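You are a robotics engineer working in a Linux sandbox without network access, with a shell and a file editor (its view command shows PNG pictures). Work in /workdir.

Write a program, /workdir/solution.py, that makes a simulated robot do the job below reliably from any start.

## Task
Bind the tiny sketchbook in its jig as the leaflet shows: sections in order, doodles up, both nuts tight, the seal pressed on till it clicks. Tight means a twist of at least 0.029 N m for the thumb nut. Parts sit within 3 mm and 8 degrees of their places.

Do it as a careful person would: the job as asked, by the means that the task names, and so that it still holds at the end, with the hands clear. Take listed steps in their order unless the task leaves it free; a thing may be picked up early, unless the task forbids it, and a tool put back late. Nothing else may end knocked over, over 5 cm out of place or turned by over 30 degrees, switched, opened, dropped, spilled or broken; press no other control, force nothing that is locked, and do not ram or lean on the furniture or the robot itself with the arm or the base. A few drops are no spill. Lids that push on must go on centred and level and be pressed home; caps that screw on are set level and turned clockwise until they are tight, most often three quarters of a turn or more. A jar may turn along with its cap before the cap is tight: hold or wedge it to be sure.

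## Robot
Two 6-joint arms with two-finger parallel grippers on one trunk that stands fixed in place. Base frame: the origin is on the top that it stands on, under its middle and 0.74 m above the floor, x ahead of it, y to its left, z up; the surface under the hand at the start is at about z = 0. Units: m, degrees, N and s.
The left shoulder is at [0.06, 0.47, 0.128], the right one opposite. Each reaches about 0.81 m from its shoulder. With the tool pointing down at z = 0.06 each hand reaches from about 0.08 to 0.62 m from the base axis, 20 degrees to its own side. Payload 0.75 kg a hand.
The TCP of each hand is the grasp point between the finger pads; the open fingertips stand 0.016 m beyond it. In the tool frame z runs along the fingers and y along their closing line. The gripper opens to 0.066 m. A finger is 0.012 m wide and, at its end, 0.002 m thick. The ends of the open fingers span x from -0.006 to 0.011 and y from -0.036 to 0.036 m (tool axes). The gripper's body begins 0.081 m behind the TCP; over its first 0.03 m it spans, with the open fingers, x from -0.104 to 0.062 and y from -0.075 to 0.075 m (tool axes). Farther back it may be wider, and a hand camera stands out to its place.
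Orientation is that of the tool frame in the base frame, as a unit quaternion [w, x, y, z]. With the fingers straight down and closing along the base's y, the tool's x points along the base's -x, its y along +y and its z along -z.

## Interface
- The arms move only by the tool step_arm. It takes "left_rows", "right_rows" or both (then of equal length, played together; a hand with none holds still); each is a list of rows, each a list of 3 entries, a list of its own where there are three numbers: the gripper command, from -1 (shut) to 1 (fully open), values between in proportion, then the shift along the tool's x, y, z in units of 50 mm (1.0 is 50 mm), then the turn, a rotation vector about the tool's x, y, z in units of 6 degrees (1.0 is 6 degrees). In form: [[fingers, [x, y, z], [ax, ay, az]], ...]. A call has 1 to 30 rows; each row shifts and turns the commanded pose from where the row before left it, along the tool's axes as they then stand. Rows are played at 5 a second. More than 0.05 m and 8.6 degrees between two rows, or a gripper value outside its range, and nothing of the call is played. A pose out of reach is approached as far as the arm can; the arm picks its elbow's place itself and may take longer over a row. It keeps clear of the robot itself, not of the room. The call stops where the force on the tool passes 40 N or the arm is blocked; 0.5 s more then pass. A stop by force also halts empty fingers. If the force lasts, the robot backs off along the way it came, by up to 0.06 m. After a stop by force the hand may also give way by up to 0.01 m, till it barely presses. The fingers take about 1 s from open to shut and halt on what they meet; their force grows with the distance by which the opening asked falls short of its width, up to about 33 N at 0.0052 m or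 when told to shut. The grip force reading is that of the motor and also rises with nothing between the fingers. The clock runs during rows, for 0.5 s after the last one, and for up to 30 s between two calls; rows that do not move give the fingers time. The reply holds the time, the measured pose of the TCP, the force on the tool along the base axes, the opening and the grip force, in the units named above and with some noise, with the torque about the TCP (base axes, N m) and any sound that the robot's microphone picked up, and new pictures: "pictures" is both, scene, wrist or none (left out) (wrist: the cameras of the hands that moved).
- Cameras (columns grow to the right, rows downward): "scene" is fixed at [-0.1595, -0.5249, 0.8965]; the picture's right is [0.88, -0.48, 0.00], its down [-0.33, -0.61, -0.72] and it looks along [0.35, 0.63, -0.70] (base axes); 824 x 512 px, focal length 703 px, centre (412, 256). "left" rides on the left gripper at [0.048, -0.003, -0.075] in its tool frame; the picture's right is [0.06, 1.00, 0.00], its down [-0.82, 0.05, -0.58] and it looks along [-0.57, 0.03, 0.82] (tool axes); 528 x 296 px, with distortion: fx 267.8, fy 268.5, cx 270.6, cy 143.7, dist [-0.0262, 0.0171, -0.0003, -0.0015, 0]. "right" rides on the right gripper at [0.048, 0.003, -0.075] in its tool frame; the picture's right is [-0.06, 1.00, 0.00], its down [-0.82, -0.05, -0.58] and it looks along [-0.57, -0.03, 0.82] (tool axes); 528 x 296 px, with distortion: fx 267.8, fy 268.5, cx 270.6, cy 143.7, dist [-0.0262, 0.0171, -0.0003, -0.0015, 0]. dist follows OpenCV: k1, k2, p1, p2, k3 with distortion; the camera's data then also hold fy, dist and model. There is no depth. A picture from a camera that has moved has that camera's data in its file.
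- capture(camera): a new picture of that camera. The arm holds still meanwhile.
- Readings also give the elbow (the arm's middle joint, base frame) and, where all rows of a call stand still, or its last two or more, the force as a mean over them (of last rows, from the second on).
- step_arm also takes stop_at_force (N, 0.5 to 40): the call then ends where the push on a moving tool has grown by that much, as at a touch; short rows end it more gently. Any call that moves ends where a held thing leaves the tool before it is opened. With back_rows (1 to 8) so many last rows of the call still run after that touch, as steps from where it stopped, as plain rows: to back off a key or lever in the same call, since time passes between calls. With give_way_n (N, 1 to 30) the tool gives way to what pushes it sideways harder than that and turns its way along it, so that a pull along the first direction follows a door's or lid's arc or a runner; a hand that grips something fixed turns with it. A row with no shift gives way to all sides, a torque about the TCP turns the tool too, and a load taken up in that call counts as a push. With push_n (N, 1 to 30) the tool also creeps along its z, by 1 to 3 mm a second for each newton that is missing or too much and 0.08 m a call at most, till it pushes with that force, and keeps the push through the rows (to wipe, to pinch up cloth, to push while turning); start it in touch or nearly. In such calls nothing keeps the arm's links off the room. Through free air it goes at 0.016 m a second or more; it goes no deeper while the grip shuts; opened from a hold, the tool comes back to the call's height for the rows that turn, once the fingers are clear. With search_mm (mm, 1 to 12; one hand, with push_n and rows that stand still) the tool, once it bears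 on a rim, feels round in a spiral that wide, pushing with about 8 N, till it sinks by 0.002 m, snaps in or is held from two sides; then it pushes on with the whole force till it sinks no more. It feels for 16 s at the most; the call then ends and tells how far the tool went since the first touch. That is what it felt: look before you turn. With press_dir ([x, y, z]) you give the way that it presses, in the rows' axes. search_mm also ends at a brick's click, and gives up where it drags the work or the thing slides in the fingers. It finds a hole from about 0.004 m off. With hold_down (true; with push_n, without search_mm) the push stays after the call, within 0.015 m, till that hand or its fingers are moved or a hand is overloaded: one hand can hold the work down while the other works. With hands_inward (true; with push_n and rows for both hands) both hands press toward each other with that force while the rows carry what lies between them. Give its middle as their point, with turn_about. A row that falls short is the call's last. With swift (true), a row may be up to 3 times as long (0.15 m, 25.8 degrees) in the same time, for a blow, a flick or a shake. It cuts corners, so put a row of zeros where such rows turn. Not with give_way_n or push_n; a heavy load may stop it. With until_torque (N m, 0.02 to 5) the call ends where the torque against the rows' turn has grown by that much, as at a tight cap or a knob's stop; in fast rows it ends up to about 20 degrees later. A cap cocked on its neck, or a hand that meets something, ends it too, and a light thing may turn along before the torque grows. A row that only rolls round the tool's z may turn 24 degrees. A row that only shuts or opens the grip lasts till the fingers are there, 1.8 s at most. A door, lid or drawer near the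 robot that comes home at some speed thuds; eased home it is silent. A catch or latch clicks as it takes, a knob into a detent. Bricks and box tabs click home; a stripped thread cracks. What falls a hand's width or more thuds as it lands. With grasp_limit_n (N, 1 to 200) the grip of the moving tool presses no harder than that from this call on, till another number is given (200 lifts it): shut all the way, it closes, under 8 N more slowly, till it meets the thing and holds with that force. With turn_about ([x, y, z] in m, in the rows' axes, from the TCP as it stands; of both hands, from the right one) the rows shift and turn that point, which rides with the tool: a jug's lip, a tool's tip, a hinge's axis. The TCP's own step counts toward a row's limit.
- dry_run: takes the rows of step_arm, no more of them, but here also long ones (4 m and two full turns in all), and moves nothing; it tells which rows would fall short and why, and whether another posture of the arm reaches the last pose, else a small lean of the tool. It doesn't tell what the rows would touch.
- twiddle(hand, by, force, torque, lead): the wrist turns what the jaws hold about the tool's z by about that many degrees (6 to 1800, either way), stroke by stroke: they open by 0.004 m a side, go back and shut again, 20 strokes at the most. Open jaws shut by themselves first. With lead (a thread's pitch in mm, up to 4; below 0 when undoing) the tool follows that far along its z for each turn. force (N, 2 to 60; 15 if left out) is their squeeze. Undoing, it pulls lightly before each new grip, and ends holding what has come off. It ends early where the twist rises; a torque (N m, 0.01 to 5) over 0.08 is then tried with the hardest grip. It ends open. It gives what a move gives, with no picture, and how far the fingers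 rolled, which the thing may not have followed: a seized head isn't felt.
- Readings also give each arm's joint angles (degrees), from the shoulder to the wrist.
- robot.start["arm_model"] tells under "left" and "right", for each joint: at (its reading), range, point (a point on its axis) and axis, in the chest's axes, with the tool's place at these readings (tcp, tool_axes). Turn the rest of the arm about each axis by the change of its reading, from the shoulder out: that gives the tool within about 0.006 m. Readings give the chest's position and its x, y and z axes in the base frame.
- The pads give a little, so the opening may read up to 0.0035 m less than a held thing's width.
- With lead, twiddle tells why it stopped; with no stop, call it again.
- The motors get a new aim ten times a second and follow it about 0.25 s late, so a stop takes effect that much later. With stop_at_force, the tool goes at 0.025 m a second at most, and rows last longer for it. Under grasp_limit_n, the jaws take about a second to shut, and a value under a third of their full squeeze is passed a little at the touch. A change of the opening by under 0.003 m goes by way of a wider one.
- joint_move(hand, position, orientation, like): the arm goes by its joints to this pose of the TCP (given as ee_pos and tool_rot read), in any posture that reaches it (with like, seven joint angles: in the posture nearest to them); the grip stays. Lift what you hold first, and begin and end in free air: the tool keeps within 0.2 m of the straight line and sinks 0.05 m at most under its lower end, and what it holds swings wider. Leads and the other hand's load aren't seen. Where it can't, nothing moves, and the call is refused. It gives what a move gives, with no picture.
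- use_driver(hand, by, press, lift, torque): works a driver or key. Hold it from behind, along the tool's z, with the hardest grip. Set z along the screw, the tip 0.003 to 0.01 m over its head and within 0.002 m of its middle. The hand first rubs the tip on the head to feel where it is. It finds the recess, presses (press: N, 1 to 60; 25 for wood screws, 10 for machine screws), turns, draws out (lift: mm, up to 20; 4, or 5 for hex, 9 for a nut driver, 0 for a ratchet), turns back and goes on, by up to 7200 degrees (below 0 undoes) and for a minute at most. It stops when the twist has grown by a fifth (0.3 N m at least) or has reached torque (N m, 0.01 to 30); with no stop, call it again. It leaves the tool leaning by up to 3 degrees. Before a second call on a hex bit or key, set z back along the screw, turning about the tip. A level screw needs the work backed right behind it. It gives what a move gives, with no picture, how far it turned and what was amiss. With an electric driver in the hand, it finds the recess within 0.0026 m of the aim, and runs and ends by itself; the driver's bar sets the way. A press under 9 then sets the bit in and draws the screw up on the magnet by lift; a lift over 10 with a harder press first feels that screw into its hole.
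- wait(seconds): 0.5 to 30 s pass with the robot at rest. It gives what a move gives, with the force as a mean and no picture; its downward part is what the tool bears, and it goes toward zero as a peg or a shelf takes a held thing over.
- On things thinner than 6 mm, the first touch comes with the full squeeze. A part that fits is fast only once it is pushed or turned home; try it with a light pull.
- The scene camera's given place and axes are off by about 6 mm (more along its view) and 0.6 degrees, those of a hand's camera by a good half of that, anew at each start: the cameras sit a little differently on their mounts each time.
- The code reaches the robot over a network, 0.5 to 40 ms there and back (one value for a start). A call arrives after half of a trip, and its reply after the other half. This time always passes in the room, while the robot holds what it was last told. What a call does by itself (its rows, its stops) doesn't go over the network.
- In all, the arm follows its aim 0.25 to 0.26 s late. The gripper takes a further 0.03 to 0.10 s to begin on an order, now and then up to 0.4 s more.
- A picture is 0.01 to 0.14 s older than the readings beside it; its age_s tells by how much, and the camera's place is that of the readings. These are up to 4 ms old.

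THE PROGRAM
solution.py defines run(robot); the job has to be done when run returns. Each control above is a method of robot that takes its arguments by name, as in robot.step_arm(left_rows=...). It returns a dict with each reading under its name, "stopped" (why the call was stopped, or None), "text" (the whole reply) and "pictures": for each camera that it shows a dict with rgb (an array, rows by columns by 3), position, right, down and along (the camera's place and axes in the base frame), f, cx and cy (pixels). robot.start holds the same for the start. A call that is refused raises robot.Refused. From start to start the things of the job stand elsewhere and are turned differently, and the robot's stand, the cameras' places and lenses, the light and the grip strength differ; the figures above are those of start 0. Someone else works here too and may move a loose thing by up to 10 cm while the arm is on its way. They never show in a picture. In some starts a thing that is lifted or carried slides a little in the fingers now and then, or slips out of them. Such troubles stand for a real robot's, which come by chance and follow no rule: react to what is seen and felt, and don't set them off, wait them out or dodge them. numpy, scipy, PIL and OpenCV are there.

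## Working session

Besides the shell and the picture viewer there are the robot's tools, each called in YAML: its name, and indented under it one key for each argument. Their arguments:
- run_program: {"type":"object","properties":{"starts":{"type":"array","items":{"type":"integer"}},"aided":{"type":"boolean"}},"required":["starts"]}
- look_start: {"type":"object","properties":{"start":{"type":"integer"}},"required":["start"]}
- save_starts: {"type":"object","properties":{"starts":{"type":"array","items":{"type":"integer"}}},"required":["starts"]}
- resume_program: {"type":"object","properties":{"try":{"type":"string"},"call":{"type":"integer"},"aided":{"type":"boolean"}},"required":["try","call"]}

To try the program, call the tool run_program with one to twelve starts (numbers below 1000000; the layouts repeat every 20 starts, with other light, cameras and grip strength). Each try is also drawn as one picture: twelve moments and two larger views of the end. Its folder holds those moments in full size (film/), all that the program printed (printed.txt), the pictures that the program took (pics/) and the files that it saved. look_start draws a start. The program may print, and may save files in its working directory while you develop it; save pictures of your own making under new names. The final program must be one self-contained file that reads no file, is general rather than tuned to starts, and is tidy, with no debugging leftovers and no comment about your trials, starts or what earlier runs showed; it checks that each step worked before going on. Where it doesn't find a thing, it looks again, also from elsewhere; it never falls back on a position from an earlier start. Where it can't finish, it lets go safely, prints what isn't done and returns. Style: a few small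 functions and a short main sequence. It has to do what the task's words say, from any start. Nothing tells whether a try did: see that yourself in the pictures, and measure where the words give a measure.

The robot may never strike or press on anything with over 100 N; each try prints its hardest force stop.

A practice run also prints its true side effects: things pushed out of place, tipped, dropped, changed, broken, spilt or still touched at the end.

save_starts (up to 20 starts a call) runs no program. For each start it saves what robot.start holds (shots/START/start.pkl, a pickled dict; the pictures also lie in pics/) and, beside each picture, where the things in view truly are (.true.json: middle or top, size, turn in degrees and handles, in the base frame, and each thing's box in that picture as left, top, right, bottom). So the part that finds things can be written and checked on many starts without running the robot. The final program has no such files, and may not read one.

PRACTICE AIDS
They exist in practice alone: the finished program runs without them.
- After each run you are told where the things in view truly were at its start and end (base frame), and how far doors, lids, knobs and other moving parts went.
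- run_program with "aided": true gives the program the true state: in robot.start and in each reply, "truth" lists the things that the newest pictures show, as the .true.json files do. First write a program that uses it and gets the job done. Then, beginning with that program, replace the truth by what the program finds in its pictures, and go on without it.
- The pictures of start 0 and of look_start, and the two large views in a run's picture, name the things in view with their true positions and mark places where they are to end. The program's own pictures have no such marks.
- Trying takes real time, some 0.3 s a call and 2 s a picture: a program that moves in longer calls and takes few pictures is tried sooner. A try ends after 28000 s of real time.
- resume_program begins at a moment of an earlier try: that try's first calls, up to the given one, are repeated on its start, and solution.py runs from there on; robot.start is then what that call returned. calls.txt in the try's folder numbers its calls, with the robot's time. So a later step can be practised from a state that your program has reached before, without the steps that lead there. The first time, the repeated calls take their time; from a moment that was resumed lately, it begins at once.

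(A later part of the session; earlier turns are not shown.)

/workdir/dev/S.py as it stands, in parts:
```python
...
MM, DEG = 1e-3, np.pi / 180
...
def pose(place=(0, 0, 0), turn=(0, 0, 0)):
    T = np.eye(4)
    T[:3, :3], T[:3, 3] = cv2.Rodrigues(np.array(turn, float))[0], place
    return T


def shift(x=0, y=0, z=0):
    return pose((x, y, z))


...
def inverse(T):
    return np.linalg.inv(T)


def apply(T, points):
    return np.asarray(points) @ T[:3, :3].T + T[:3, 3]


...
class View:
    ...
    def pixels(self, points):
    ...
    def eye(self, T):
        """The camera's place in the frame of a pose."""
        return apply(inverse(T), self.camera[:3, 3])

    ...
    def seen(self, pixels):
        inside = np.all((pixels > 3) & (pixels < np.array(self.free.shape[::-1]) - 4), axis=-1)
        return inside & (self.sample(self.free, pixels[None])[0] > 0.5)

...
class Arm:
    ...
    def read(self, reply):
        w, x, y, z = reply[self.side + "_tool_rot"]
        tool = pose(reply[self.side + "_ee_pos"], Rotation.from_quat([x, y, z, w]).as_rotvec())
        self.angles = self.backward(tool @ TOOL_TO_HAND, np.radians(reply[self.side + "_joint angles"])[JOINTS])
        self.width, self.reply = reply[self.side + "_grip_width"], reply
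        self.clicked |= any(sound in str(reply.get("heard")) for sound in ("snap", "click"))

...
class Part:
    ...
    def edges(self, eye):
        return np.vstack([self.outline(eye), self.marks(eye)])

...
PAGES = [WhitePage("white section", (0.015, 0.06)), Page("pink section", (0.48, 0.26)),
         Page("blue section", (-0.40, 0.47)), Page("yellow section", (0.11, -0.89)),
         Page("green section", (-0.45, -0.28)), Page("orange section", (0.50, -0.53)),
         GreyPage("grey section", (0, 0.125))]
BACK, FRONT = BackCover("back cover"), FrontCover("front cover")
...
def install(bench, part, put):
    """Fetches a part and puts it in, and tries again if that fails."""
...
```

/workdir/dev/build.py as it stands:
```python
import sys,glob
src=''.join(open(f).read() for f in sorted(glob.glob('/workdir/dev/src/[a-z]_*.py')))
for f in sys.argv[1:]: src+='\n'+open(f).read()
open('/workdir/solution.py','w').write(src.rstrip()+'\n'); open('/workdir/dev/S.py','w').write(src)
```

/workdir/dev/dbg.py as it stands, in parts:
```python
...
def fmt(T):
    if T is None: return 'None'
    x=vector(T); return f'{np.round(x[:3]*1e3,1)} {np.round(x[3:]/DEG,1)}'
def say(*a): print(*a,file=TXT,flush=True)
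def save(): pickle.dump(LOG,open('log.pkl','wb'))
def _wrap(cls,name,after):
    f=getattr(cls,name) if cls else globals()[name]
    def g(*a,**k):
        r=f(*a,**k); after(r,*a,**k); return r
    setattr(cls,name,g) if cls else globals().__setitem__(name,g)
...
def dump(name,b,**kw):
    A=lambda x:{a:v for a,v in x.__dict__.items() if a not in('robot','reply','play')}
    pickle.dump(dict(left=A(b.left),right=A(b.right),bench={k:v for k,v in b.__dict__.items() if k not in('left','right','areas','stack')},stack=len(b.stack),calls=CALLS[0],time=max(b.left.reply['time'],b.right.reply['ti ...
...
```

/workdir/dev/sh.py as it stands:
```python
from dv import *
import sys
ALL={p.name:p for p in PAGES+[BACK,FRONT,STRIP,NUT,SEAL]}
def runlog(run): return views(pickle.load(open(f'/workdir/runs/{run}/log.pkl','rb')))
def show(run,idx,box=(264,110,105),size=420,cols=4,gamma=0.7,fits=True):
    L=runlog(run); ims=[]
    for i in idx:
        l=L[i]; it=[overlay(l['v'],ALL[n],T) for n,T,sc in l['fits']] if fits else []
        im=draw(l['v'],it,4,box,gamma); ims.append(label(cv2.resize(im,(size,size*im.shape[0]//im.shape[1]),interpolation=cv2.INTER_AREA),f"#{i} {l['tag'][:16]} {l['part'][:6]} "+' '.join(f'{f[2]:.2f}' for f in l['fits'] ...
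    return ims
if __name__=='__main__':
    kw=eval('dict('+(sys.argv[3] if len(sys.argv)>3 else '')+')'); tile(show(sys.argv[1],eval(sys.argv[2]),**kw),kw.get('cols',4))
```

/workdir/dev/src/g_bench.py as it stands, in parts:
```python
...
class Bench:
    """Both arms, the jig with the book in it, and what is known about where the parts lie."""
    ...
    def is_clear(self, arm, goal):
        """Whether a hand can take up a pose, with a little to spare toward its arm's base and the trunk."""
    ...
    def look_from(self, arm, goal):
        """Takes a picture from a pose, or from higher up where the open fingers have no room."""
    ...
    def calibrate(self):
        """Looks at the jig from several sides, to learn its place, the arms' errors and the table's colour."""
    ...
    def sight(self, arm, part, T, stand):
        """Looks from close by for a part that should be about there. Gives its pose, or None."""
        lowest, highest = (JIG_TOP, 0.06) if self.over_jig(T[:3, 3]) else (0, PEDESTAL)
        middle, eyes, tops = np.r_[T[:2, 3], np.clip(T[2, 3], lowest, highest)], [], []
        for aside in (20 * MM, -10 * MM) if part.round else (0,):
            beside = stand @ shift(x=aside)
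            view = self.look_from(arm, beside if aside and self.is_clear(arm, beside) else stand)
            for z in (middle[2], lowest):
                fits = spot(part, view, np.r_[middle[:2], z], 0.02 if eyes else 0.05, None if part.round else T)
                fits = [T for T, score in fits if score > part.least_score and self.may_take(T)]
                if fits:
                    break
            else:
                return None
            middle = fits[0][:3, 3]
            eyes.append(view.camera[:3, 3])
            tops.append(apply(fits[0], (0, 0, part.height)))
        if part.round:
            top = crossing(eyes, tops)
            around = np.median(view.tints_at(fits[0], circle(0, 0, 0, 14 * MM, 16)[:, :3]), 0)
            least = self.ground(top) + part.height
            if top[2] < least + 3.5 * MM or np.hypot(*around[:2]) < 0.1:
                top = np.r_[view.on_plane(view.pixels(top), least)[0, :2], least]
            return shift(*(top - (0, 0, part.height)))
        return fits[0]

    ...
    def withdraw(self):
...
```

View /workdir/tmp/a.png

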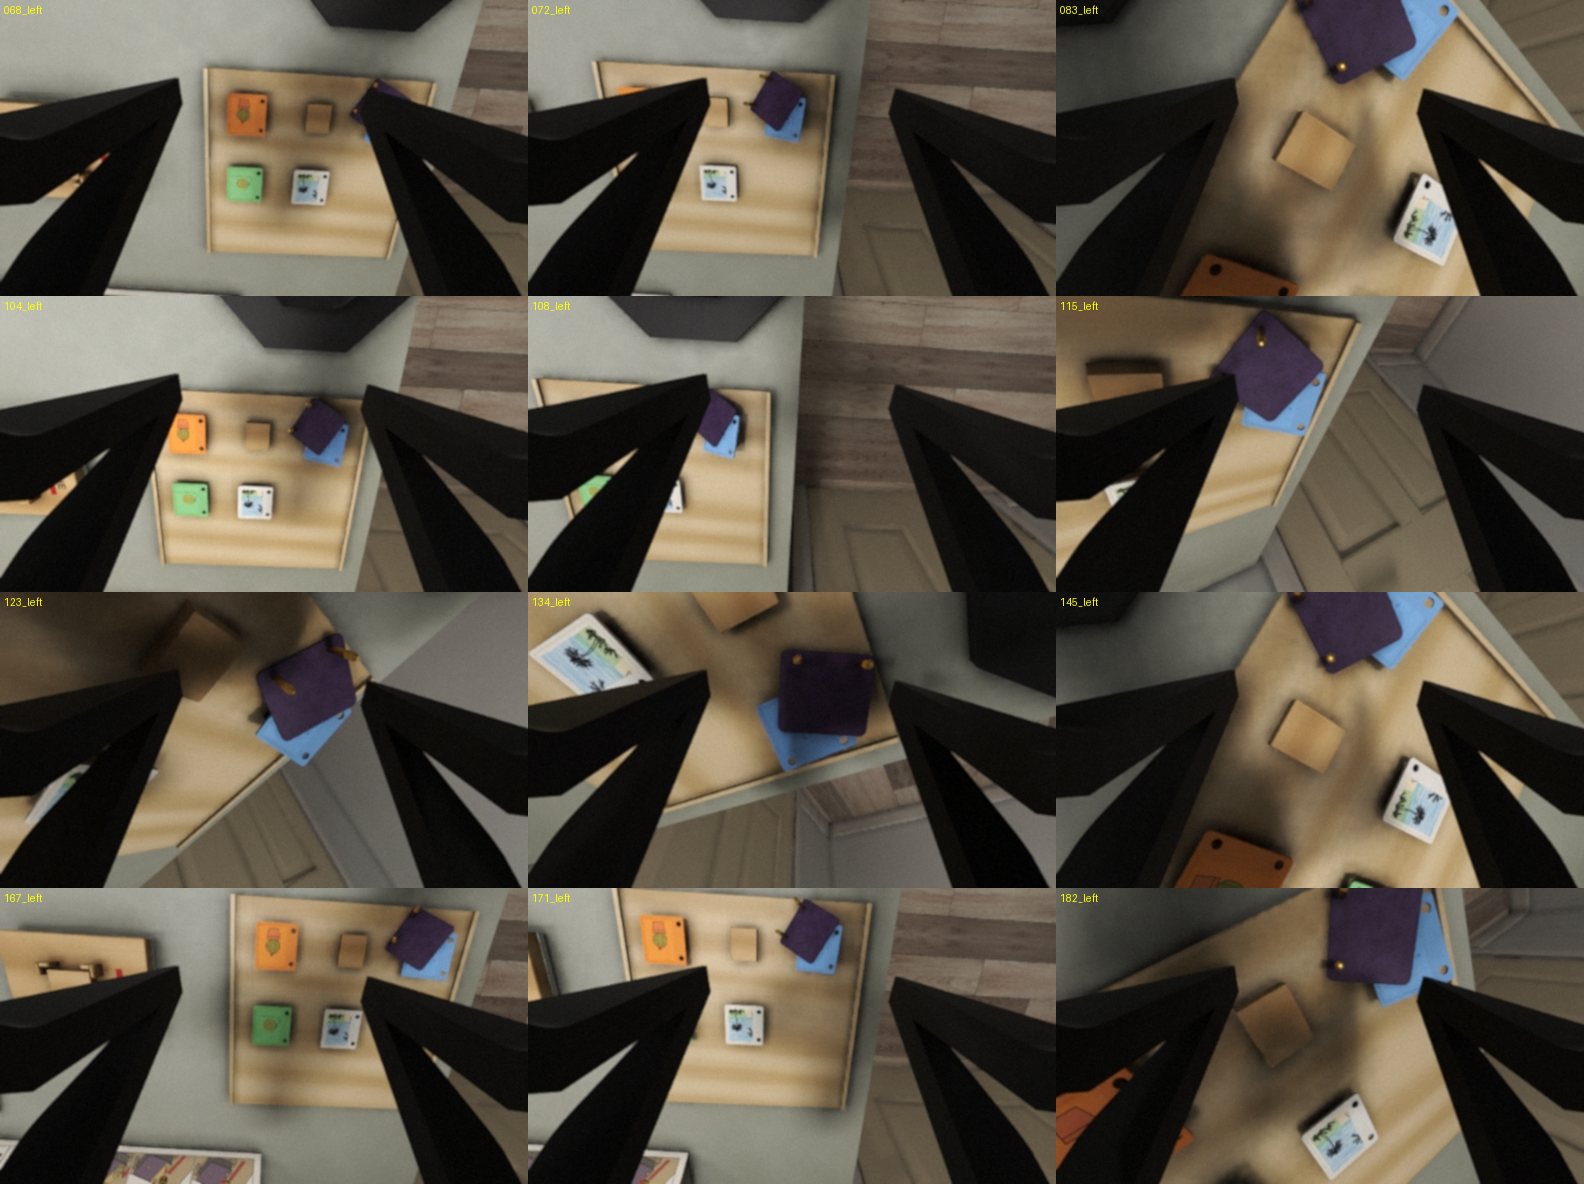

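```bash
cd /workdir/dev; cat > dbg2.py <<'E'
def _ch(r,b,part,T,*a):
    say('  CHOOSE',fmt(T),None if r[0] is None else (r[0].side,round(r[1].span*1e3),r[1].lean,fmt(T@r[1].pose)))
_wrap(Bench,'choose',_ch)
_wrap(Bench,'calibrate',lambda r,b: dump('cal',b))
E
python build.py dbg.py dbg2.py
```

```text
(no output)
```

run_program:
  starts: [148]

```text
start 148: the program ran to its end; ended at 207 s after 141 calls; force stops 0; side effects: none; picture: runs/036_start148/film.png
truly, at the start (base frame, m): back cover middle [0.237, 0.484, 0.028], turned 61.0 degrees; page section middle [0.34, 0.425, 0.016], turned -90.0 degrees; page section middle [0.263, -0.176, 0.016], turned -96.0 degrees; page section middle [0.255, 0.499, 0.024], turned -91.0 degrees; page section middle [0.272, -0.099, 0.016], turned -96.0 degrees; page section middle [0.34, 0.347, 0.016], turned -90.0 degrees; page section middle [0.256, 0.347, 0.016], turned -90.0 degrees; page section middle [0.281, -0.021, 0.016], turned -96.0 degrees; front cover middle [0.364, -0.031, 0.018], turned -96.0 degrees; spine strip middle [0.347, -0.186, 0.017], turned -96.0 degrees; thumb nut middle [0.434, -0.057, 0.017], turned -96.0 degrees; thumb nut middle [0.427, -0.116, 0.017], turned -96.0 degrees; round seal middle [0.42, -0.176, 0.016], turned -96.0 degrees; yellow t-shirt middle [0.311, -0.429, 0.037], its own corners (two of the hem, then the upper outer ends) [[0.23, -0.384, 0.002], [0.398, -0.36, 0.012], [0.376, -0.414, 0.001], [0.276, -0.43, 0.001]], the middle of its top edge [0.398, -0.489, 0.006], 19% lying open; binding parts board middle [0.33, 0.425, 0.008], turned -90.0 degrees; binding parts board middle [0.345, -0.107, 0.008], turned -96.0 degrees
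truly, at the end (base frame, m): back cover middle [0.237, 0.484, 0.028], turned 61.0 degrees; page section middle [0.34, 0.425, 0.016], turned -90.0 degrees; page section middle [0.263, -0.176, 0.016], turned -96.0 degrees; page section middle [0.255, 0.499, 0.024], turned -91.0 degrees; page section middle [0.272, -0.099, 0.016], turned -96.0 degrees; page section middle [0.34, 0.347, 0.016], turned -90.0 degrees; page section middle [0.256, 0.347, 0.016], turned -90.0 degrees; page section middle [0.281, -0.021, 0.016], turned -96.0 degrees; front cover middle [0.364, -0.031, 0.018], turned -96.0 degrees; spine strip middle [0.347, -0.186, 0.017], turned -96.0 degrees; thumb nut middle [0.427, -0.116, 0.017], turned -96.0 degrees; round seal middle [0.42, -0.176, 0.016], turned -96.0 degrees; binding parts board middle [0.33, 0.425, 0.008], turned -90.0 degrees; binding parts board middle [0.345, -0.107, 0.008], turned -96.0 degrees; yellow t-shirt middle [0.311, -0.429, 0.037], its own corners (two of the hem, then the upper outer ends) [[0.23, -0.384, 0.002], [0.398, -0.36, 0.012], [0.376, -0.414, 0.001], [0.276, -0.43, 0.001]], the middle of its top edge [0.398, -0.489, 0.006], 19% lying open; binding jig middle [0.31, 0.15, 0.02], turned -90.0 degrees
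Stopped, since the back cover is not to be found. Not bound in: back cover, white section, pink section, blue section, yellow section, green section, orange section, grey section, front cover, spine strip, thumb nut, thumb nut, seal.
```

```bash
cd /workdir/dev; python build.py; md5sum ../solution.py; grep -v " move " ../runs/036_start148/log.txt | tail -n +14 | cut -c1-200; python - <<'E'
from sh import *
L=runlog('036_start148')
for i,l in enumerate(L):
    if 'scan' in l['tag'] and l['fits']: print(i,[(n[:5],fmt(T),round(s,2)) for n,T,s in l['fits'] if s>0.15 and n[0]=='b'])
E
```

```text
01d75d910349e80f1fd5fd03ace9202a  ../solution.py
#11 look right scan/survey/places/locate back cover t=72
#12 look left scan/survey/places/locate back cover t=82
#13 look left scan/survey/places/locate back cover t=85
#14 look left scan/survey/places/locate back cover t=89
#15 look left scan/survey/places/locate back cover t=93
#16 look left scan/survey/places/locate back cover t=97
  CHOOSE [233.7 489.    9. ] [-10.9 -35.  146.1] ('left', 4, 20, '[238.9 461.   14. ] [ 31.1 -14.9  62.8]')
#17 look left sight/locate/fetch back cover t=108
  fit front cover [241.1 497.2  11.8] [ 0.  -0.  59.8] score 0.22
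  fit front cover [233.2 485.7  24.8] [-0.  -0.1 59.3] score 0.21
  fit back cover [240.7 496.4  12.6] [-0.1 -0.1 59.1] score 0.23
  fit back cover [237.5 491.3  15. ] [ 3.7 -8.9 59.2] score 0.30
  fit front cover [241.1 497.2  11.8] [ 0.  -0.  59.8] score 0.22
  fit front cover [233.2 485.7  24.8] [-0.  -0.1 59.3] score 0.21
  fit back cover [233.5 486.2  24.1] [-0.  -0.  58.4] score 0.23
  fit back cover [237.4 491.3  15. ] [ 3.7 -8.8 58.9] score 0.31
  spot back cover [237.4 491.3  15. ] [ 3.7 -8.8 58.9] score 0.31
  fit front cover [244.6 507.5   4.6] [ -0.   -0.  -30.1] score 0.21
  fit front cover [236.1 493.2   4.5] [ -0.  -0. 151.] score 0.22
  fit back cover [243.7 506.    6. ] [ -0.1  -0.  148.5] score 0.17
  fit back cover [237.5 491.3  15. ] [ 3.7 -8.9 59.2] score 0.30
  fit front cover [244.6 507.5   4.6] [ -0.   -0.  -30.1] score 0.21
  fit front cover [236.1 493.2   4.5] [ -0.  -0. 151.] score 0.22
  fit back cover [237.1 494.7   1.1] [ -0.   -0.  -29.4] score 0.22
  fit back cover [237.5 491.3  15. ] [ 3.8 -8.9 59.1] score 0.29
  spot back cover [237.5 491.3  15. ] [ 3.7 -8.9 59.2] score 0.30
#18 look right scan/survey/places/locate back cover t=116
#19 look right scan/survey/places/locate back cover t=120
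#20 look left scan/survey/places/locate back cover t=128
#21 look left scan/survey/places/locate back cover t=131
#22 look left scan/survey/places/locate back cover t=134
#23 look left scan/survey/places/locate back cover t=139
#24 look left scan/survey/places/locate back cover t=143
  CHOOSE [234.2 490.4  10.9] [-10.7 -23.8 147. ] ('left', 4, 20, '[239.1 463.1  19.4] [25.3 -8.6 61.2]')
#25 look left sight/locate/fetch back cover t=155
  fit front cover [229.8 487.9  27.4] [ -0.  -0. 147.] score 0.21
  fit back cover [238.1 492.1  13. ] [-0.  -0.  57.1] score 0.20
  fit back cover [232.9 490.7  18. ] [ 21.3  -5.8 -29.8] score 0.30
  spot back cover [232.8 490.6  18.3] [-12.8 -24.8 146.4] score 0.30
  fit front cover [238.5 498.7   9.9] [ -0.   -0.  150.2] score 0.23
  fit back cover [239.1 498.4   9.9] [ -0.1   0.  149.7] score 0.19
  fit back cover [242.4 502.1   1.4] [ -8.2  -8.  147. ] score 0.24
  spot back cover [232.8 490.6  18.3] [-12.8 -24.8 146.4] score 0.30
#26 look right scan/survey/places/locate back cover t=161
#27 look right scan/survey/places/locate back cover t=165
#28 look left scan/survey/places/locate back cover t=171
#29 look left scan/survey/places/locate back cover t=175
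#30 look left scan/survey/places/locate back cover t=179
#31 look left scan/survey/places/locate back cover t=182
#32 look left scan/survey/places/locate back cover t=186
  CHOOSE [232.2 490.1  10.9] [ -9.8 -34.6 146.9] ('left', 4, 20, '[237.9 462.1  15.9] [ 31.4 -13.9  63.4]')
#33 look left sight/locate/fetch back cover t=196
  fit front cover [236.  495.   18.6] [ -0.   -0.  149.5] score 0.21
  fit back cover [238.9 499.2  13.3] [  0.    0.  -31.5] score 0.22
  fit back cover [233.6 490.8  16.1] [-26.8 -48.1 139. ] score 0.27
  spot back cover [232.8 490.2  18.2] [ -9.8 -31.6 146.6] score 0.29
  fit front cover [247.5 505.4   0.6] [   0.     0.  -121.6] score 0.16
  fit front cover [239.9 494.2   4.6] [-0.   0.  58.5] score 0.18
  fit back cover [247.9 506.2   0.2] [  -0.    -0.  -121.4] score 0.18
  fit back cover [233.6 490.8  16.1] [-26.8 -48.1 139. ] score 0.27
  fit front cover [247.5 505.4   0.6] [   0.     0.  -121.6] score 0.16
  fit front cover [239.9 494.2   4.6] [-0.   0.  58.5] score 0.18
  fit back cover [240.2 494.3   4.8] [ 0.   0.  58.8] score 0.17
  fit back cover [233.9 487.   23.3] [-1.  -1.6 58.8] score 0.28
  spot back cover [232.8 490.2  18.2] [ -9.8 -31.6 146.6] score 0.29
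  c111 fingers 66 -> 66.0 grip 0.1 z 45.0
10 []
13 []
16 [('back ', '[231.2 487.5  16.2] [ -0.   -0.  147.9]', np.float64(0.19)), ('back ', '[233.7 489.    9. ] [-10.9 -35.  146.1]', np.float64(0.57)), ('back ', '[233.6 491.3  15.2] [ -0.   -0.  147.8]', np.float64(0.24)), ('back ', '[233.7 489.    9. ] [-10.9 -35.  146.1]', np.float64(0.57)), ('back ', '[233.7 489.    9. ] [-10.9 -35.  146.1]', np.float64(0.57))]
18 []
19 []
23 [('back ', '[234.3 490.2  10.8] [  0.    0.  -33.6]', np.float64(0.28)), ('back ', '[234.2 490.4  10.9] [-10.7 -23.8 147. ]', np.float64(0.48)), ('back ', '[234.2 490.4  10.9] [-10.7 -23.8 147. ]', np.float64(0.48))]
24 [('back ', '[241.8 499.8  14.4] [  0.   -0.  148.2]', np.float64(0.2)), ('back ', '[226.1 493.7  33.9] [ 19.4 -41.4  59.2]', np.float64(0.28)), ('back ', '[226.1 493.7  33.9] [ 19.4 -41.4  59.2]', np.float64(0.28))]
26 []
29 []
31 [('back ', '[234.3 493.1  13.3] [  0.   -0.  154.2]', np.float64(0.17)), ('back ', '[233.5 490.6  18.5] [  0.4 -26.   69.2]', np.float64(0.35)), ('back ', '[233.5 490.6  18.5] [  0.4 -26.   69.2]', np.float64(0.35))]
32 [('back ', '[231.3 487.8  16.3] [ -0.   -0.1 150.9]', np.float64(0.31)), ('back ', '[232.2 490.1  10.9] [ -9.8 -34.6 146.9]', np.float64(0.78)), ('back ', '[233.1 492.   14.4] [ -0.   -0.  -27.8]', np.float64(0.18)), ('back ', '[232.2 490.1  10.9] [ -9.8 -34.6 146.9]', np.float64(0.78)), ('back ', '[232.2 490.1  10.9] [ -9.8 -34.6 146.9]', np.float64(0.78))]
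```

```bash
cd /workdir/dev; python - <<'E'
p='src/g_bench.py'; s=open(p).read()
old='''        for aside in (20 * MM, -10 * MM) if part.round else (0,):
            beside = stand @ shift(x=aside)
            view = self.look_from(arm, beside if aside and self.is_clear(arm, beside) else stand)
'''
new='''        centred = shift(y=max(0, (inverse(stand) @ T)[1, 3]))
        for aside in (shift(x=20 * MM), shift(x=-10 * MM)) if part.round else (centred,):
            view = self.look_from(arm, stand @ aside if self.is_clear(arm, stand @ aside) else stand)
'''
assert old in s; s=s.replace(old,new)
old='''        """Looks from close by for a part that should be about there. Gives its pose, or None."""
'''
new='''        """Looks from close by for a part that should be about there. Gives its pose, or None.

        A round part is seen from two sides, to tell its height; any other from where all of it is in the picture.
        """
'''
assert old in s; s=s.replace(old,new); open(p,'w').write(s)
E
cat > short.py <<'E'
def go(robot):
    b = Bench(robot); b.calibrate()
    try:
        for st in [(BACK, lay_cover), (PAGES[2], thread)]: install(b, *st)
    except Lost as e: print('LOST', e)
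    b.withdraw()
E
python build.py dbg.py dbg2.py short.py; python - <<'E'
from sh import *
L=runlog('036_start148')
T=pose(np.array([233,490,15])*MM,np.array([-10,-31,147])*DEG)
for i in (17,25,33):
    l=L[i]; v=l['v']; st=l['hand']; d=(inverse(st)@T)[1,3]; print('shift',d)
    for dd in (0,d):
        v.camera=st@shift(y=dd)@inverse(st)@l['camera']; px=v.pixels(apply(T,BACK.edges(v.eye(T))[:,:3])); print(px.min(0),px.max(0),v.seen(px).mean())
E
cd /workdir/runs/035_start140; ls pics/*.png | sed -n 20,42p | xargs -n1 basename | tr '\n' ' '; python - <<'E'
from PIL import Image, ImageDraw
import glob
names=sorted(glob.glob('pics/*.png'))[20:36]
W=Image.new('RGB',(396*4,222*4))
for i,n in enumerate(names):
    im=Image.open(n).convert('RGB').point(lambda v:255*(v/255)**0.7).resize((396,222)); ImageDraw.Draw(im).text((4,4),n,fill=(255,255,0)); W.paste(im,(396*(i%4),222*(i//4)))
W.save('/workdir/tmp/a.png')
E
```

```text
shift 0.012879629296527292
[271.245 -20.576] [367.823  93.446] 0.6341463414634146
[269.797  10.314] [361.153 115.518] 1.0
shift 0.010722813607198775
[262.729 -14.783] [358.083  95.059] 0.6341463414634146
[261.906  10.037] [352.894 113.338] 1.0
shift 0.009654296944093865
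[266.372 -13.044] [361.718  98.747] 0.6585365853658537
[265.476   9.623] [356.985 115.098] 1.0
071_left.png 076_left.png 084_left.png 112_left.png 115_left.png 122_left.png 138_left.png 141_left.png 144_left.png 152_left.png 163_left.png 167_left.png 174_left.png 181_left.png 189_left.png 193_right.png 208_left.png 216_left.png 228_left.png 236_left.png 241_left.png 250_left.png 262_left.png 
```

View /workdir/tmp/a.png

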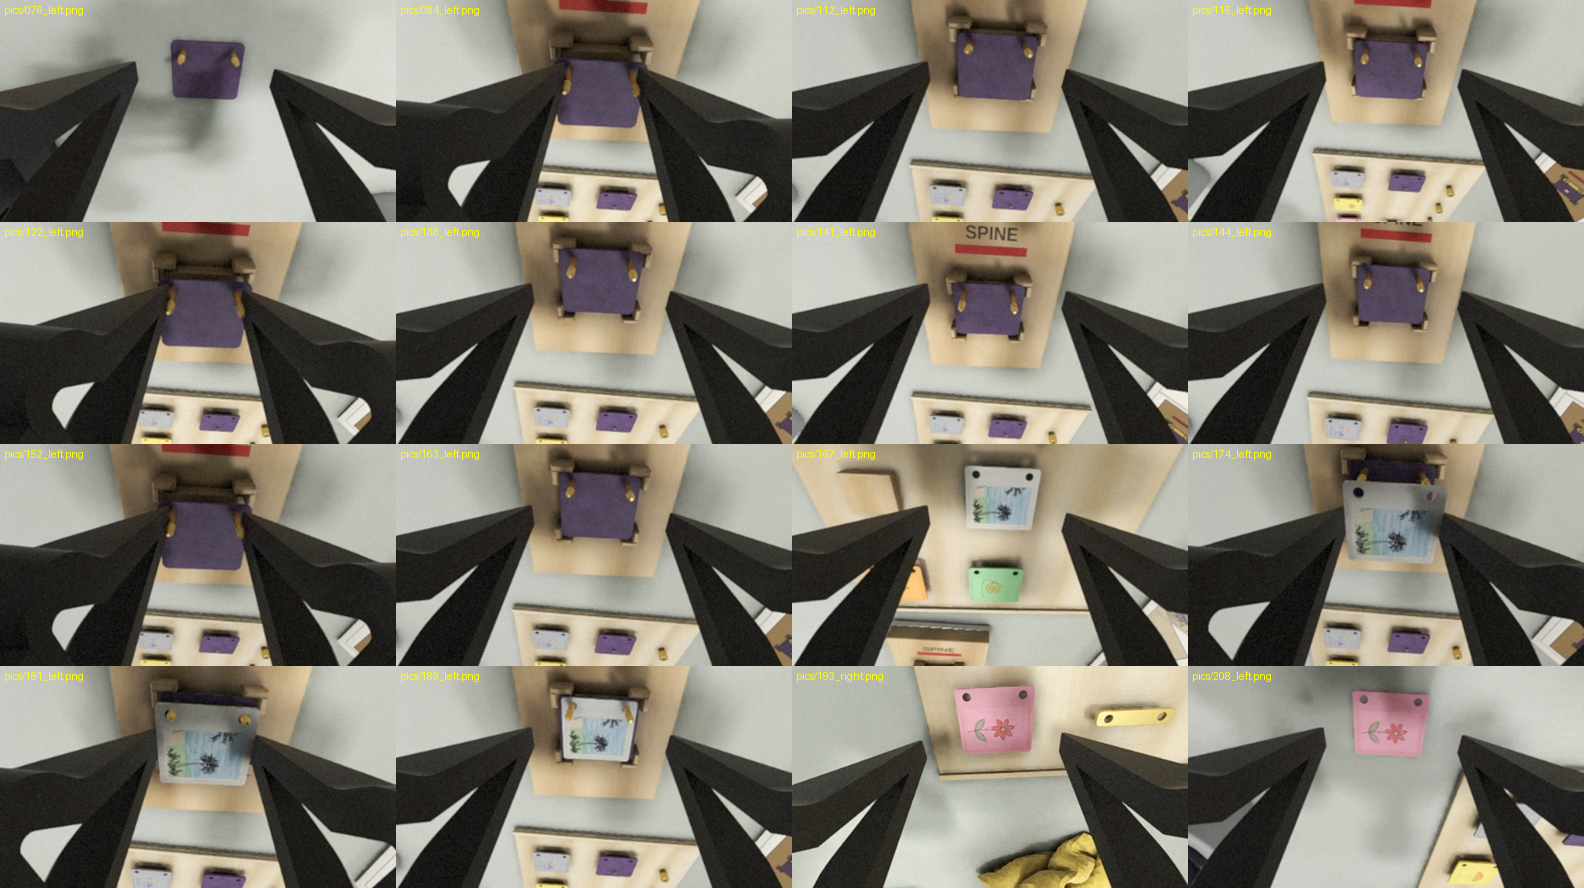

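run_program:
  starts: [148,143,150]

```text
start 148: the program ran to its end; ended at 263 s after 173 calls; force stops 0; side effects: none; picture: runs/037_start148/film.png
truly, at the start (base frame, m): back cover middle [0.237, 0.484, 0.028], turned 61.0 degrees; page section middle [0.34, 0.425, 0.016], turned -90.0 degrees; page section middle [0.263, -0.176, 0.016], turned -96.0 degrees; page section middle [0.255, 0.499, 0.024], turned -91.0 degrees; page section middle [0.272, -0.099, 0.016], turned -96.0 degrees; page section middle [0.34, 0.347, 0.016], turned -90.0 degrees; page section middle [0.256, 0.347, 0.016], turned -90.0 degrees; page section middle [0.281, -0.021, 0.016], turned -96.0 degrees; front cover middle [0.364, -0.031, 0.018], turned -96.0 degrees; spine strip middle [0.347, -0.186, 0.017], turned -96.0 degrees; thumb nut middle [0.434, -0.057, 0.017], turned -96.0 degrees; thumb nut middle [0.427, -0.116, 0.017], turned -96.0 degrees; round seal middle [0.42, -0.176, 0.016], turned -96.0 degrees; yellow t-shirt middle [0.311, -0.429, 0.037], its own corners (two of the hem, then the upper outer ends) [[0.23, -0.384, 0.002], [0.398, -0.36, 0.012], [0.376, -0.414, 0.001], [0.276, -0.43, 0.001]], the middle of its top edge [0.398, -0.489, 0.006], 19% lying open; binding parts board middle [0.33, 0.425, 0.008], turned -90.0 degrees; binding parts board middle [0.345, -0.107, 0.008], turned -96.0 degrees
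truly, at the end (base frame, m): back cover middle [0.31, 0.15, 0.049], turned -90.0 degrees; page section middle [0.34, 0.425, 0.016], turned -90.0 degrees; page section middle [0.263, -0.176, 0.016], turned -96.0 degrees; page section middle [0.309, 0.15, 0.039], turned -90.0 degrees; page section middle [0.272, -0.099, 0.016], turned -96.0 degrees; page section middle [0.256, 0.347, 0.016], turned -90.0 degrees; page section middle [0.281, -0.021, 0.016], turned -96.0 degrees; front cover middle [0.364, -0.031, 0.018], turned -96.0 degrees; spine strip middle [0.347, -0.186, 0.017], turned -96.0 degrees; thumb nut middle [0.434, -0.057, 0.017], turned -96.0 degrees; thumb nut middle [0.427, -0.116, 0.017], turned -96.0 degrees; round seal middle [0.42, -0.176, 0.016], turned -96.0 degrees; binding jig middle [0.31, 0.15, 0.02], turned -90.0 degrees; binding parts board middle [0.345, -0.107, 0.008], turned -96.0 degrees; binding parts board middle [0.33, 0.425, 0.008], turned -90.0 degrees; binding leaflet middle [0.622, 0.131, 0.133], turned -92.0 degrees

start 143: the program ran to its end; ended at 244 s after 146 calls; force stops 0; side effects: none; picture: runs/037_start143/film.png
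truly, at the start (base frame, m): back cover middle [0.266, 0.486, 0.03], turned 136.0 degrees; page section middle [0.373, 0.417, 0.016], turned -80.0 degrees; page section middle [0.255, -0.168, 0.016], turned -94.0 degrees; page section middle [0.277, 0.48, 0.016], turned -80.0 degrees; page section middle [0.26, -0.09, 0.016], turned -94.0 degrees; page section middle [0.386, 0.34, 0.016], turned -80.0 degrees; page section middle [0.303, 0.326, 0.016], turned -80.0 degrees; page section middle [0.266, -0.013, 0.016], turned -94.0 degrees; front cover middle [0.349, -0.018, 0.018], turned -94.0 degrees; spine strip middle [0.339, -0.174, 0.017], turned -94.0 degrees; thumb nut middle [0.42, -0.041, 0.017], turned -94.0 degrees; thumb nut middle [0.416, -0.101, 0.017], turned -94.0 degrees; round seal middle [0.412, -0.161, 0.016], turned -94.0 degrees; yellow t-shirt middle [0.311, -0.429, 0.037], its own corners (two of the hem, then the upper outer ends) [[0.23, -0.384, 0.002], [0.398, -0.36, 0.012], [0.376, -0.414, 0.001], [0.276, -0.43, 0.001]], the middle of its top edge [0.398, -0.489, 0.006], 19% lying open; binding parts board middle [0.363, 0.415, 0.008], turned -80.0 degrees; binding jig middle [0.31, 0.15, 0.02], turned -90.0 degrees
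truly, at the end (base frame, m): back cover middle [0.31, 0.15, 0.049], turned -90.0 degrees; page section middle [0.255, -0.168, 0.016], turned -94.0 degrees; page section middle [0.311, 0.151, 0.039], turned -90.0 degrees; page section middle [0.26, -0.09, 0.016], turned -94.0 degrees; page section middle [0.386, 0.34, 0.016], turned -80.0 degrees; page section middle [0.303, 0.326, 0.016], turned -80.0 degrees; page section middle [0.266, -0.013, 0.016], turned -94.0 degrees; front cover middle [0.349, -0.018, 0.018], turned -94.0 degrees; spine strip middle [0.339, -0.174, 0.017], turned -94.0 degrees; thumb nut middle [0.42, -0.041, 0.017], turned -94.0 degrees; thumb nut middle [0.416, -0.101, 0.017], turned -94.0 degrees; round seal middle [0.412, -0.161, 0.016], turned -94.0 degrees; binding jig middle [0.31, 0.15, 0.02], turned -90.0 degrees; binding parts board middle [0.334, -0.095, 0.008], turned -94.0 degrees; yellow t-shirt middle [0.311, -0.429, 0.037], its own corners (two of the hem, then the upper outer ends) [[0.23, -0.384, 0.002], [0.398, -0.36, 0.012], [0.376, -0.414, 0.001], [0.276, -0.43, 0.001]], the middle of its top edge [0.398, -0.489, 0.006], 19% lying open; binding parts board middle [0.363, 0.415, 0.008], turned -80.0 degrees

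start 150: the program ran to its end; ended at 229 s after 143 calls; force stops 0; side effects: none; picture: runs/037_start150/film.png
truly, at the start (base frame, m): back cover middle [0.232, 0.516, 0.023], turned 104.0 degrees; page section middle [0.348, 0.397, 0.016], turned -90.0 degrees; page section middle [0.286, -0.172, 0.016], turned -97.0 degrees; page section middle [0.265, 0.476, 0.016], turned -90.0 degrees; page section middle [0.296, -0.095, 0.016], turned -97.0 degrees; page section middle [0.348, 0.319, 0.016], turned -90.0 degrees; page section middle [0.264, 0.32, 0.016], turned -90.0 degrees; page section middle [0.305, -0.017, 0.016], turned -97.0 degrees; front cover middle [0.388, -0.027, 0.018], turned -97.0 degrees; spine strip middle [0.37, -0.182, 0.017], turned -97.0 degrees; thumb nut middle [0.451, -0.113, 0.017], turned -97.0 degrees; round seal middle [0.444, -0.173, 0.016], turned -97.0 degrees; yellow t-shirt middle [0.311, -0.429, 0.037], its own corners (two of the hem, then the upper outer ends) [[0.23, -0.384, 0.002], [0.398, -0.36, 0.012], [0.376, -0.414, 0.001], [0.276, -0.43, 0.001]], the middle of its top edge [0.398, -0.489, 0.006], 19% lying open; binding parts board middle [0.338, 0.397, 0.008], turned -90.0 degrees; binding jig middle [0.31, 0.15, 0.02], turned -90.0 degrees; binding parts board middle [0.369, -0.104, 0.008], turned -97.0 degrees
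truly, at the end (base frame, m): back cover middle [0.31, 0.15, 0.049], turned -90.0 degrees; page section middle [0.348, 0.397, 0.016], turned -90.0 degrees; page section middle [0.286, -0.172, 0.016], turned -97.0 degrees; page section middle [0.31, 0.15, 0.039], turned -90.0 degrees; page section middle [0.296, -0.095, 0.016], turned -97.0 degrees; page section middle [0.348, 0.319, 0.016], turned -90.0 degrees; page section middle [0.264, 0.32, 0.016], turned -90.0 degrees; page section middle [0.305, -0.017, 0.016], turned -97.0 degrees; front cover middle [0.388, -0.027, 0.018], turned -97.0 degrees; spine strip middle [0.37, -0.182, 0.017], turned -97.0 degrees; thumb nut middle [0.458, -0.054, 0.017], turned -97.0 degrees; thumb nut middle [0.451, -0.113, 0.017], turned -97.0 degrees; round seal middle [0.444, -0.173, 0.016], turned -97.0 degrees; binding jig middle [0.31, 0.15, 0.02], turned -90.0 degrees; binding parts board middle [0.369, -0.104, 0.008], turned -97.0 degrees; yellow t-shirt middle [0.311, -0.429, 0.037], its own corners (two of the hem, then the upper outer ends) [[0.23, -0.384, 0.002], [0.398, -0.36, 0.012], [0.376, -0.414, 0.001], [0.276, -0.43, 0.001]], the middle of its top edge [0.398, -0.489, 0.006], 19% lying open
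```

```bash
cd /workdir/dev; cp -r src src_bak12; for s in 148 143 150; do echo == $s; grep -v " move \|fit front\|settle\|fit back\|scan\|calibrate" ../runs/037_start$s/log.txt | cut -c1-170 | head -42; done; python build.py; cp ../solution.py final_solution2.py; awk 'length>120' ../solution.py | wc -l; diff final_solution.py ../solution.py; grep -c "pickle\|open(" ../solution.py
```

```text
== 148
jig [306.7 152.    0. ] [ 0.   0.  -0.4] [-0.721 -0.009 -0.139  0.608  2.018  2.052] [-0.593 -0.501  0.418  1.863  1.323 -0.698]
STATE cal 62.2
  CHOOSE [232.4 488.3  11.6] [ -8.1 -26.9 146.7] ('left', 4, 20, '[236.6 459.8  18.2] [ 33.9 -10.3  31.2]')
#17 look left sight/locate/fetch back cover t=108
  spot back cover [233.6 491.1  17.5] [-20.3 -46.5 141.2] score 0.51
  CHOOSE [233.6 491.1  17.5] [-20.3 -46.5 141.2] ('left', 4, 20, '[237.1 462.4  19.6] [ 32.2 -27.1  62.4]')
#18 look left sight/locate/fetch back cover t=114
  spot back cover [233.9 491.9  16.4] [ -8.2 -35.9 146.8] score 0.63
  CHOOSE [233.9 491.9  16.4] [ -8.2 -35.9 146.8] ('left', 4, 20, '[239.8 463.9  20.7] [ 33.1 -13.7  63.4]')
  c64 fingers 18 -> 17.7 grip 0.1 z 47.9
  c68 fingers 0 -> 3.1 grip 11.4 z 21.1
  held [ 17.   13.5 -20.3] [-15.7  15.7  89. ]
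  c74 fingers 15 -> 15.0 grip 0.0 z 14.5
  CHOOSE [164.8  79.3   0. ] [ 0.  0. -0.] ('left', 36, 0, '[164.8  93.3  12. ] [ 0.  0. -0.]')
#19 look left sight/locate/fetch back cover t=146
  spot back cover [164.1  80.9  -0.3] [ 0.8 -0.2  0. ] score 0.84
  CHOOSE [164.1  80.9  -0.3] [ 0.8 -0.2  0. ] ('left', 36, 0, '[164.   94.7  11.9] [ 0.8 -0.2  0. ]')
  c79 fingers 50 -> 51.0 grip 0.0 z 48.0
  c81 fingers 0 -> 35.0 grip 10.1 z 12.2
  held [  0.  -13.3 -12.3] [0. 0. 0.]
#20 look left measure/enter/lay_cover back cover t=158
  in hand [  0.2 -13.  -10.8] [ 2.7  0.2 -0.5]
  DIP back cover [-0.1  0.5 -1.8] [0.2 0.2 0.4] held [  0.2 -13.  -10.8] [ 2.7  0.2 -0.5]
  c96 fingers 47 -> 47.3 grip 0.0 z 49.0
#21 look left inspect/lay_cover/install back cover t=176
  book [306.6 152.6  36. ] [ 0.   0.  -0.4]
STATE back 176.0
  CHOOSE [247.6 500.7  18.6] [-0.  -0.  -1.5] ('left', 45, 0, '[247.5 498.7  16.6] [-0.  -0.  -1.5]')
#29 look left sight/locate/fetch blue section t=226
  fit blue section [249.5 503.9  15.6] [-0.   0.  -1.3] score 0.69
  fit blue section [249.5 503.9  15.6] [ 0.1  1.  -1.6] score 0.71
  fit blue section [275.3 502.7  12.8] [  0.    0.  179.3] score 0.09
  fit blue section [249.6 503.9  15.6] [-0.1  1.6 -1.8] score 0.57
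  spot blue section [249.5 503.9  15.6] [-0.   0.  -1.3] score 0.69
  CHOOSE [249.5 503.9  15.6] [-0.   0.  -1.3] ('left', 45, 0, '[249.5 501.9  13.6] [-0.   0.  -1.3]')
  c126 fingers 59 -> 63.2 grip 0.0 z 51.8
  c128 fingers 0 -> 44.5 grip 8.4 z 13.3
  held [0.  2.  2.3] [0. 0. 0.]
#30 look left measure/enter/thread blue section t=240
  fit blue section [305.9 153.7  72.6] [-2.   0.6  0.1] score 0.58
  in hand [0.2 2.  1.7] [-1.9  0.6  0.4]
  DIP blue section [ 0.   0.7 -4.2] [0.4 0.5 0.1] held [0.2 2.  1.7] [-1.9  0.6  0.4]
== 143
jig [315.3 151.2   0. ] [ 0.   0.  -0.6] [ 0.765  0.089 -0.014 -2.131 -1.868  3.401] [-0.556  0.324 -0.298  0.376  0.054 -1.107]
STATE cal 61.7
  CHOOSE [272.9 483.9  14.9] [   0.    -0.1 -134.1] ('left', 36, 0, '[282.9 474.2  26.9] [   0.    -0.1 -134.1]')
#17 look left sight/locate/fetch back cover t=110
  spot back cover [272.7 486.4  16.3] [  -0.1   -0.6 -134.4] score 0.84
  CHOOSE [272.7 486.4  16.3] [  -0.1   -0.6 -134.4] ('left', 36, 0, '[282.7 476.7  28.4] [  -0.1   -0.6 -134.4]')
  c62 fingers 50 -> 50.1 grip 0.0 z 60.0
  c64 fingers 0 -> 35.3 grip 7.8 z 27.6
  held [  0.  -14.  -11.2] [0. 0. 0.]
#18 look left measure/enter/lay_cover back cover t=129
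  in hand [  0.2 -14.9 -11.1] [ 1.1 -0.1  0.4]
  DIP back cover [-0.2  0.7 -3.8] [0.5 0.4 0.2] held [  0.2 -14.9 -11.1] [ 1.1 -0.1  0.4]
  c88 fingers 47 -> 47.3 grip 0.0 z 47.6
#19 look left inspect/lay_cover/install back cover t=154
  book [315.7 152.2  36. ] [ 0.   0.  -0.6]
STATE back 153.5
  CHOOSE [283.2 477.6  16.1] [-0.  -0.   9.1] ('left', 45, 0, '[283.5 475.6  14.1] [-0.  -0.   9.1]')
#27 look left sight/locate/fetch blue section t=203
  fit blue section [283.4 481.4  15.1] [-0.1  0.   9.1] score 0.96
  fit blue section [308.9 486.1  16.2] [ 0.  -0.   9.9] score 0.23
  fit blue section [283.5 481.4  14.9] [-0.5 -0.6  9.2] score 0.90
  spot blue section [283.4 481.4  15. ] [-0.1 -0.   9.1] score 0.98
  CHOOSE [283.4 481.4  15. ] [-0.1 -0.   9.1] ('left', 45, 0, '[283.8 479.4  13.1] [-0.1 -0.   9.1]')
  c119 fingers 59 -> 58.8 grip 0.0 z 49.4
  c121 fingers 0 -> 44.5 grip 8.2 z 13.2
  held [0.  2.  1.8] [0. 0. 0.]
#28 look left measure/enter/thread blue section t=217
  fit blue section [316.8 154.7  73.9] [-0.8 -2.4 -0.7] score 0.77
  in hand [0.2 2.8 2.9] [-0.8 -2.3 -0.1]
  DIP blue section [-1.   0.4 -6.2] [ 0.8  0.7 -0.1] held [0.2 2.8 2.9] [-0.8 -2.3 -0.1]
#29 look left measure/thread/install blue section t=230
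  fit blue section [314.8 153.6  55.7] [ 0.2  0.7 -0.8] score 0.65
  in hand [0.3 2.9 2.9] [-1.4 -2.3 -0.2]
  c139 fingers 56 -> 56.3 grip 0.0 z 39.3
#30 look left inspect/thread/install blue section t=239
  fit blue section [315.9 153.1  38.2] [-0.2  0.  -1. ] score 0.93
  book [315.7 152.2  36. ] [ 0.   0.  -0.6]
STATE blue 239.2
== 150
jig [313.5 150.2   0. ] [ 0.   0.  -0.3] [-1.061 -0.351  0.312  2.341 -0.81   2.555] [-1.402 -0.54   0.455  3.039  0.383  0.398]
STATE cal 63.2
  CHOOSE [232.5 516.2   9.3] [   0.5   12.8 -166. ] ('left', 36, 15, '[237.2 495.4  17.4] [23.7  1.4 13.5]')
#17 look left sight/locate/fetch back cover t=110
  spot back cover [232.8 519.   10. ] [   1.6   11.5 -166.3] score 0.82
  CHOOSE [232.8 519.   10. ] [   1.6   11.5 -166.3] ('left', 36, 0, '[237.4 498.1  19.2] [ 7.9 -1.1 13.3]')
#18 look left sight/locate/fetch back cover t=116
  spot back cover [233.  518.    8.8] [   1.6   12.2 -166.2] score 0.78
  CHOOSE [233.  518.    8.8] [   1.6   12.2 -166.2] ('left', 36, 15, '[237.5 497.2  17.1] [23.3  0.6 13.4]')
#19 look left sight/locate/fetch back cover t=121
  spot back cover [232.8 518.9  10.1] [   1.3   11.3 -166.3] score 0.83
  CHOOSE [232.8 518.9  10.1] [   1.3   11.3 -166.3] ('left', 36, 15, '[237.4 498.2  18.5] [22.7  0.8 13.4]')
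  c67 fingers 50 -> 49.9 grip 0.0 z 56.9
  c69 fingers 0 -> 35.1 grip 8.3 z 18.6
  held [ -0.   15.5 -15.7] [  -0.   -23.5 -178.5]
  c75 fingers 47 -> 47.3 grip 0.0 z 11.9
  CHOOSE [165.  80.   0.] [ 0.  0. -0.] ('left', 36, 0, '[165.  94.  12.] [ 0.  0. -0.]')
#20 look left sight/locate/fetch back cover t=157
  spot back cover [164.9  81.   -0.9] [ 0.2  0.  -1.1] score 0.91
  CHOOSE [164.9  81.   -0.9] [ 0.2  0.  -1.1] ('left', 36, 0, '[165.1  95.   11.1] [ 0.2  0.  -1.1]')
  c81 fingers 50 -> 50.5 grip 0.0 z 48.5
  c83 fingers 0 -> 35.1 grip 8.7 z 11.2
  held [  0.  -14.  -12.1] [0. 0. 0.]
#21 look left measure/enter/lay_cover back cover t=170
  in hand [  0.2 -15.2 -13. ] [ 0.1 -0.7  0.3]
  DIP back cover [-0.4 -0.1 -2.9] [0.4 0.4 0.2] held [  0.2 -15.2 -13. ] [ 0.1 -0.7  0.3]
  c91 fingers 47 -> 47.0 grip 0.1 z 51.0
#22 look left inspect/lay_cover/install back cover t=181
  book [314.  150.9  36. ] [ 0.  -0.  -1.1]
STATE back 180.7
  CHOOSE [263.9 473.6  18.7] [-0.  -0.  -0.2] ('left', 45, 0, '[263.9 471.6  16.7] [-0.  -0.  -0.2]')
#23 look left sight/locate/fetch blue section t=191
  fit blue section [265.9 475.7  15.3] [-0.  -0.  -0.5] score 0.82
  fit blue section [265.9 475.7  15.4] [-0.  -0.2 -0.5] score 0.82
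  fit blue section [291.7 474.8  13.8] [  0.    0.  178.5] score 0.10
  fit blue section [265.8 475.6  15.1] [-0.1 -2.3 -0.1] score 0.70
  spot blue section [265.9 475.7  15.3] [-0.  -0.  -0.4] score 0.87
  CHOOSE [265.9 475.7  15.3] [-0.  -0.  -0.4] ('left', 45, 0, '[265.8 473.7  13.3] [-0.  -0.  -0.4]')
  c99 fingers 59 -> 59.2 grip 0.1 z 51.1
  c101 fingers 0 -> 44.4 grip 9.0 z 12.7
  held [0.  1.3 2.6] [0. 0. 0.]
#24 look left measure/enter/thread blue section t=206
0
1072c1072,1075
<         """Looks from close by for a part that should be about there. Gives its pose, or None."""
---
>         """Looks from close by for a part that should be about there. Gives its pose, or None.
> 
>         A round part is seen from two sides, to tell its height; any other from where all of it is in the picture.
>         """
1075,1077c1078,1080
<         for aside in (20 * MM, -10 * MM) if part.round else (0,):
<             beside = stand @ shift(x=aside)
<             view = self.look_from(arm, beside if aside and self.is_clear(arm, beside) else stand)
---
>         centred = shift(y=max(0, (inverse(stand) @ T)[1, 3]))
>         for aside in (shift(x=20 * MM), shift(x=-10 * MM)) if part.round else (centred,):
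>             view = self.look_from(arm, stand @ aside if self.is_clear(arm, stand @ aside) else stand)
0
```

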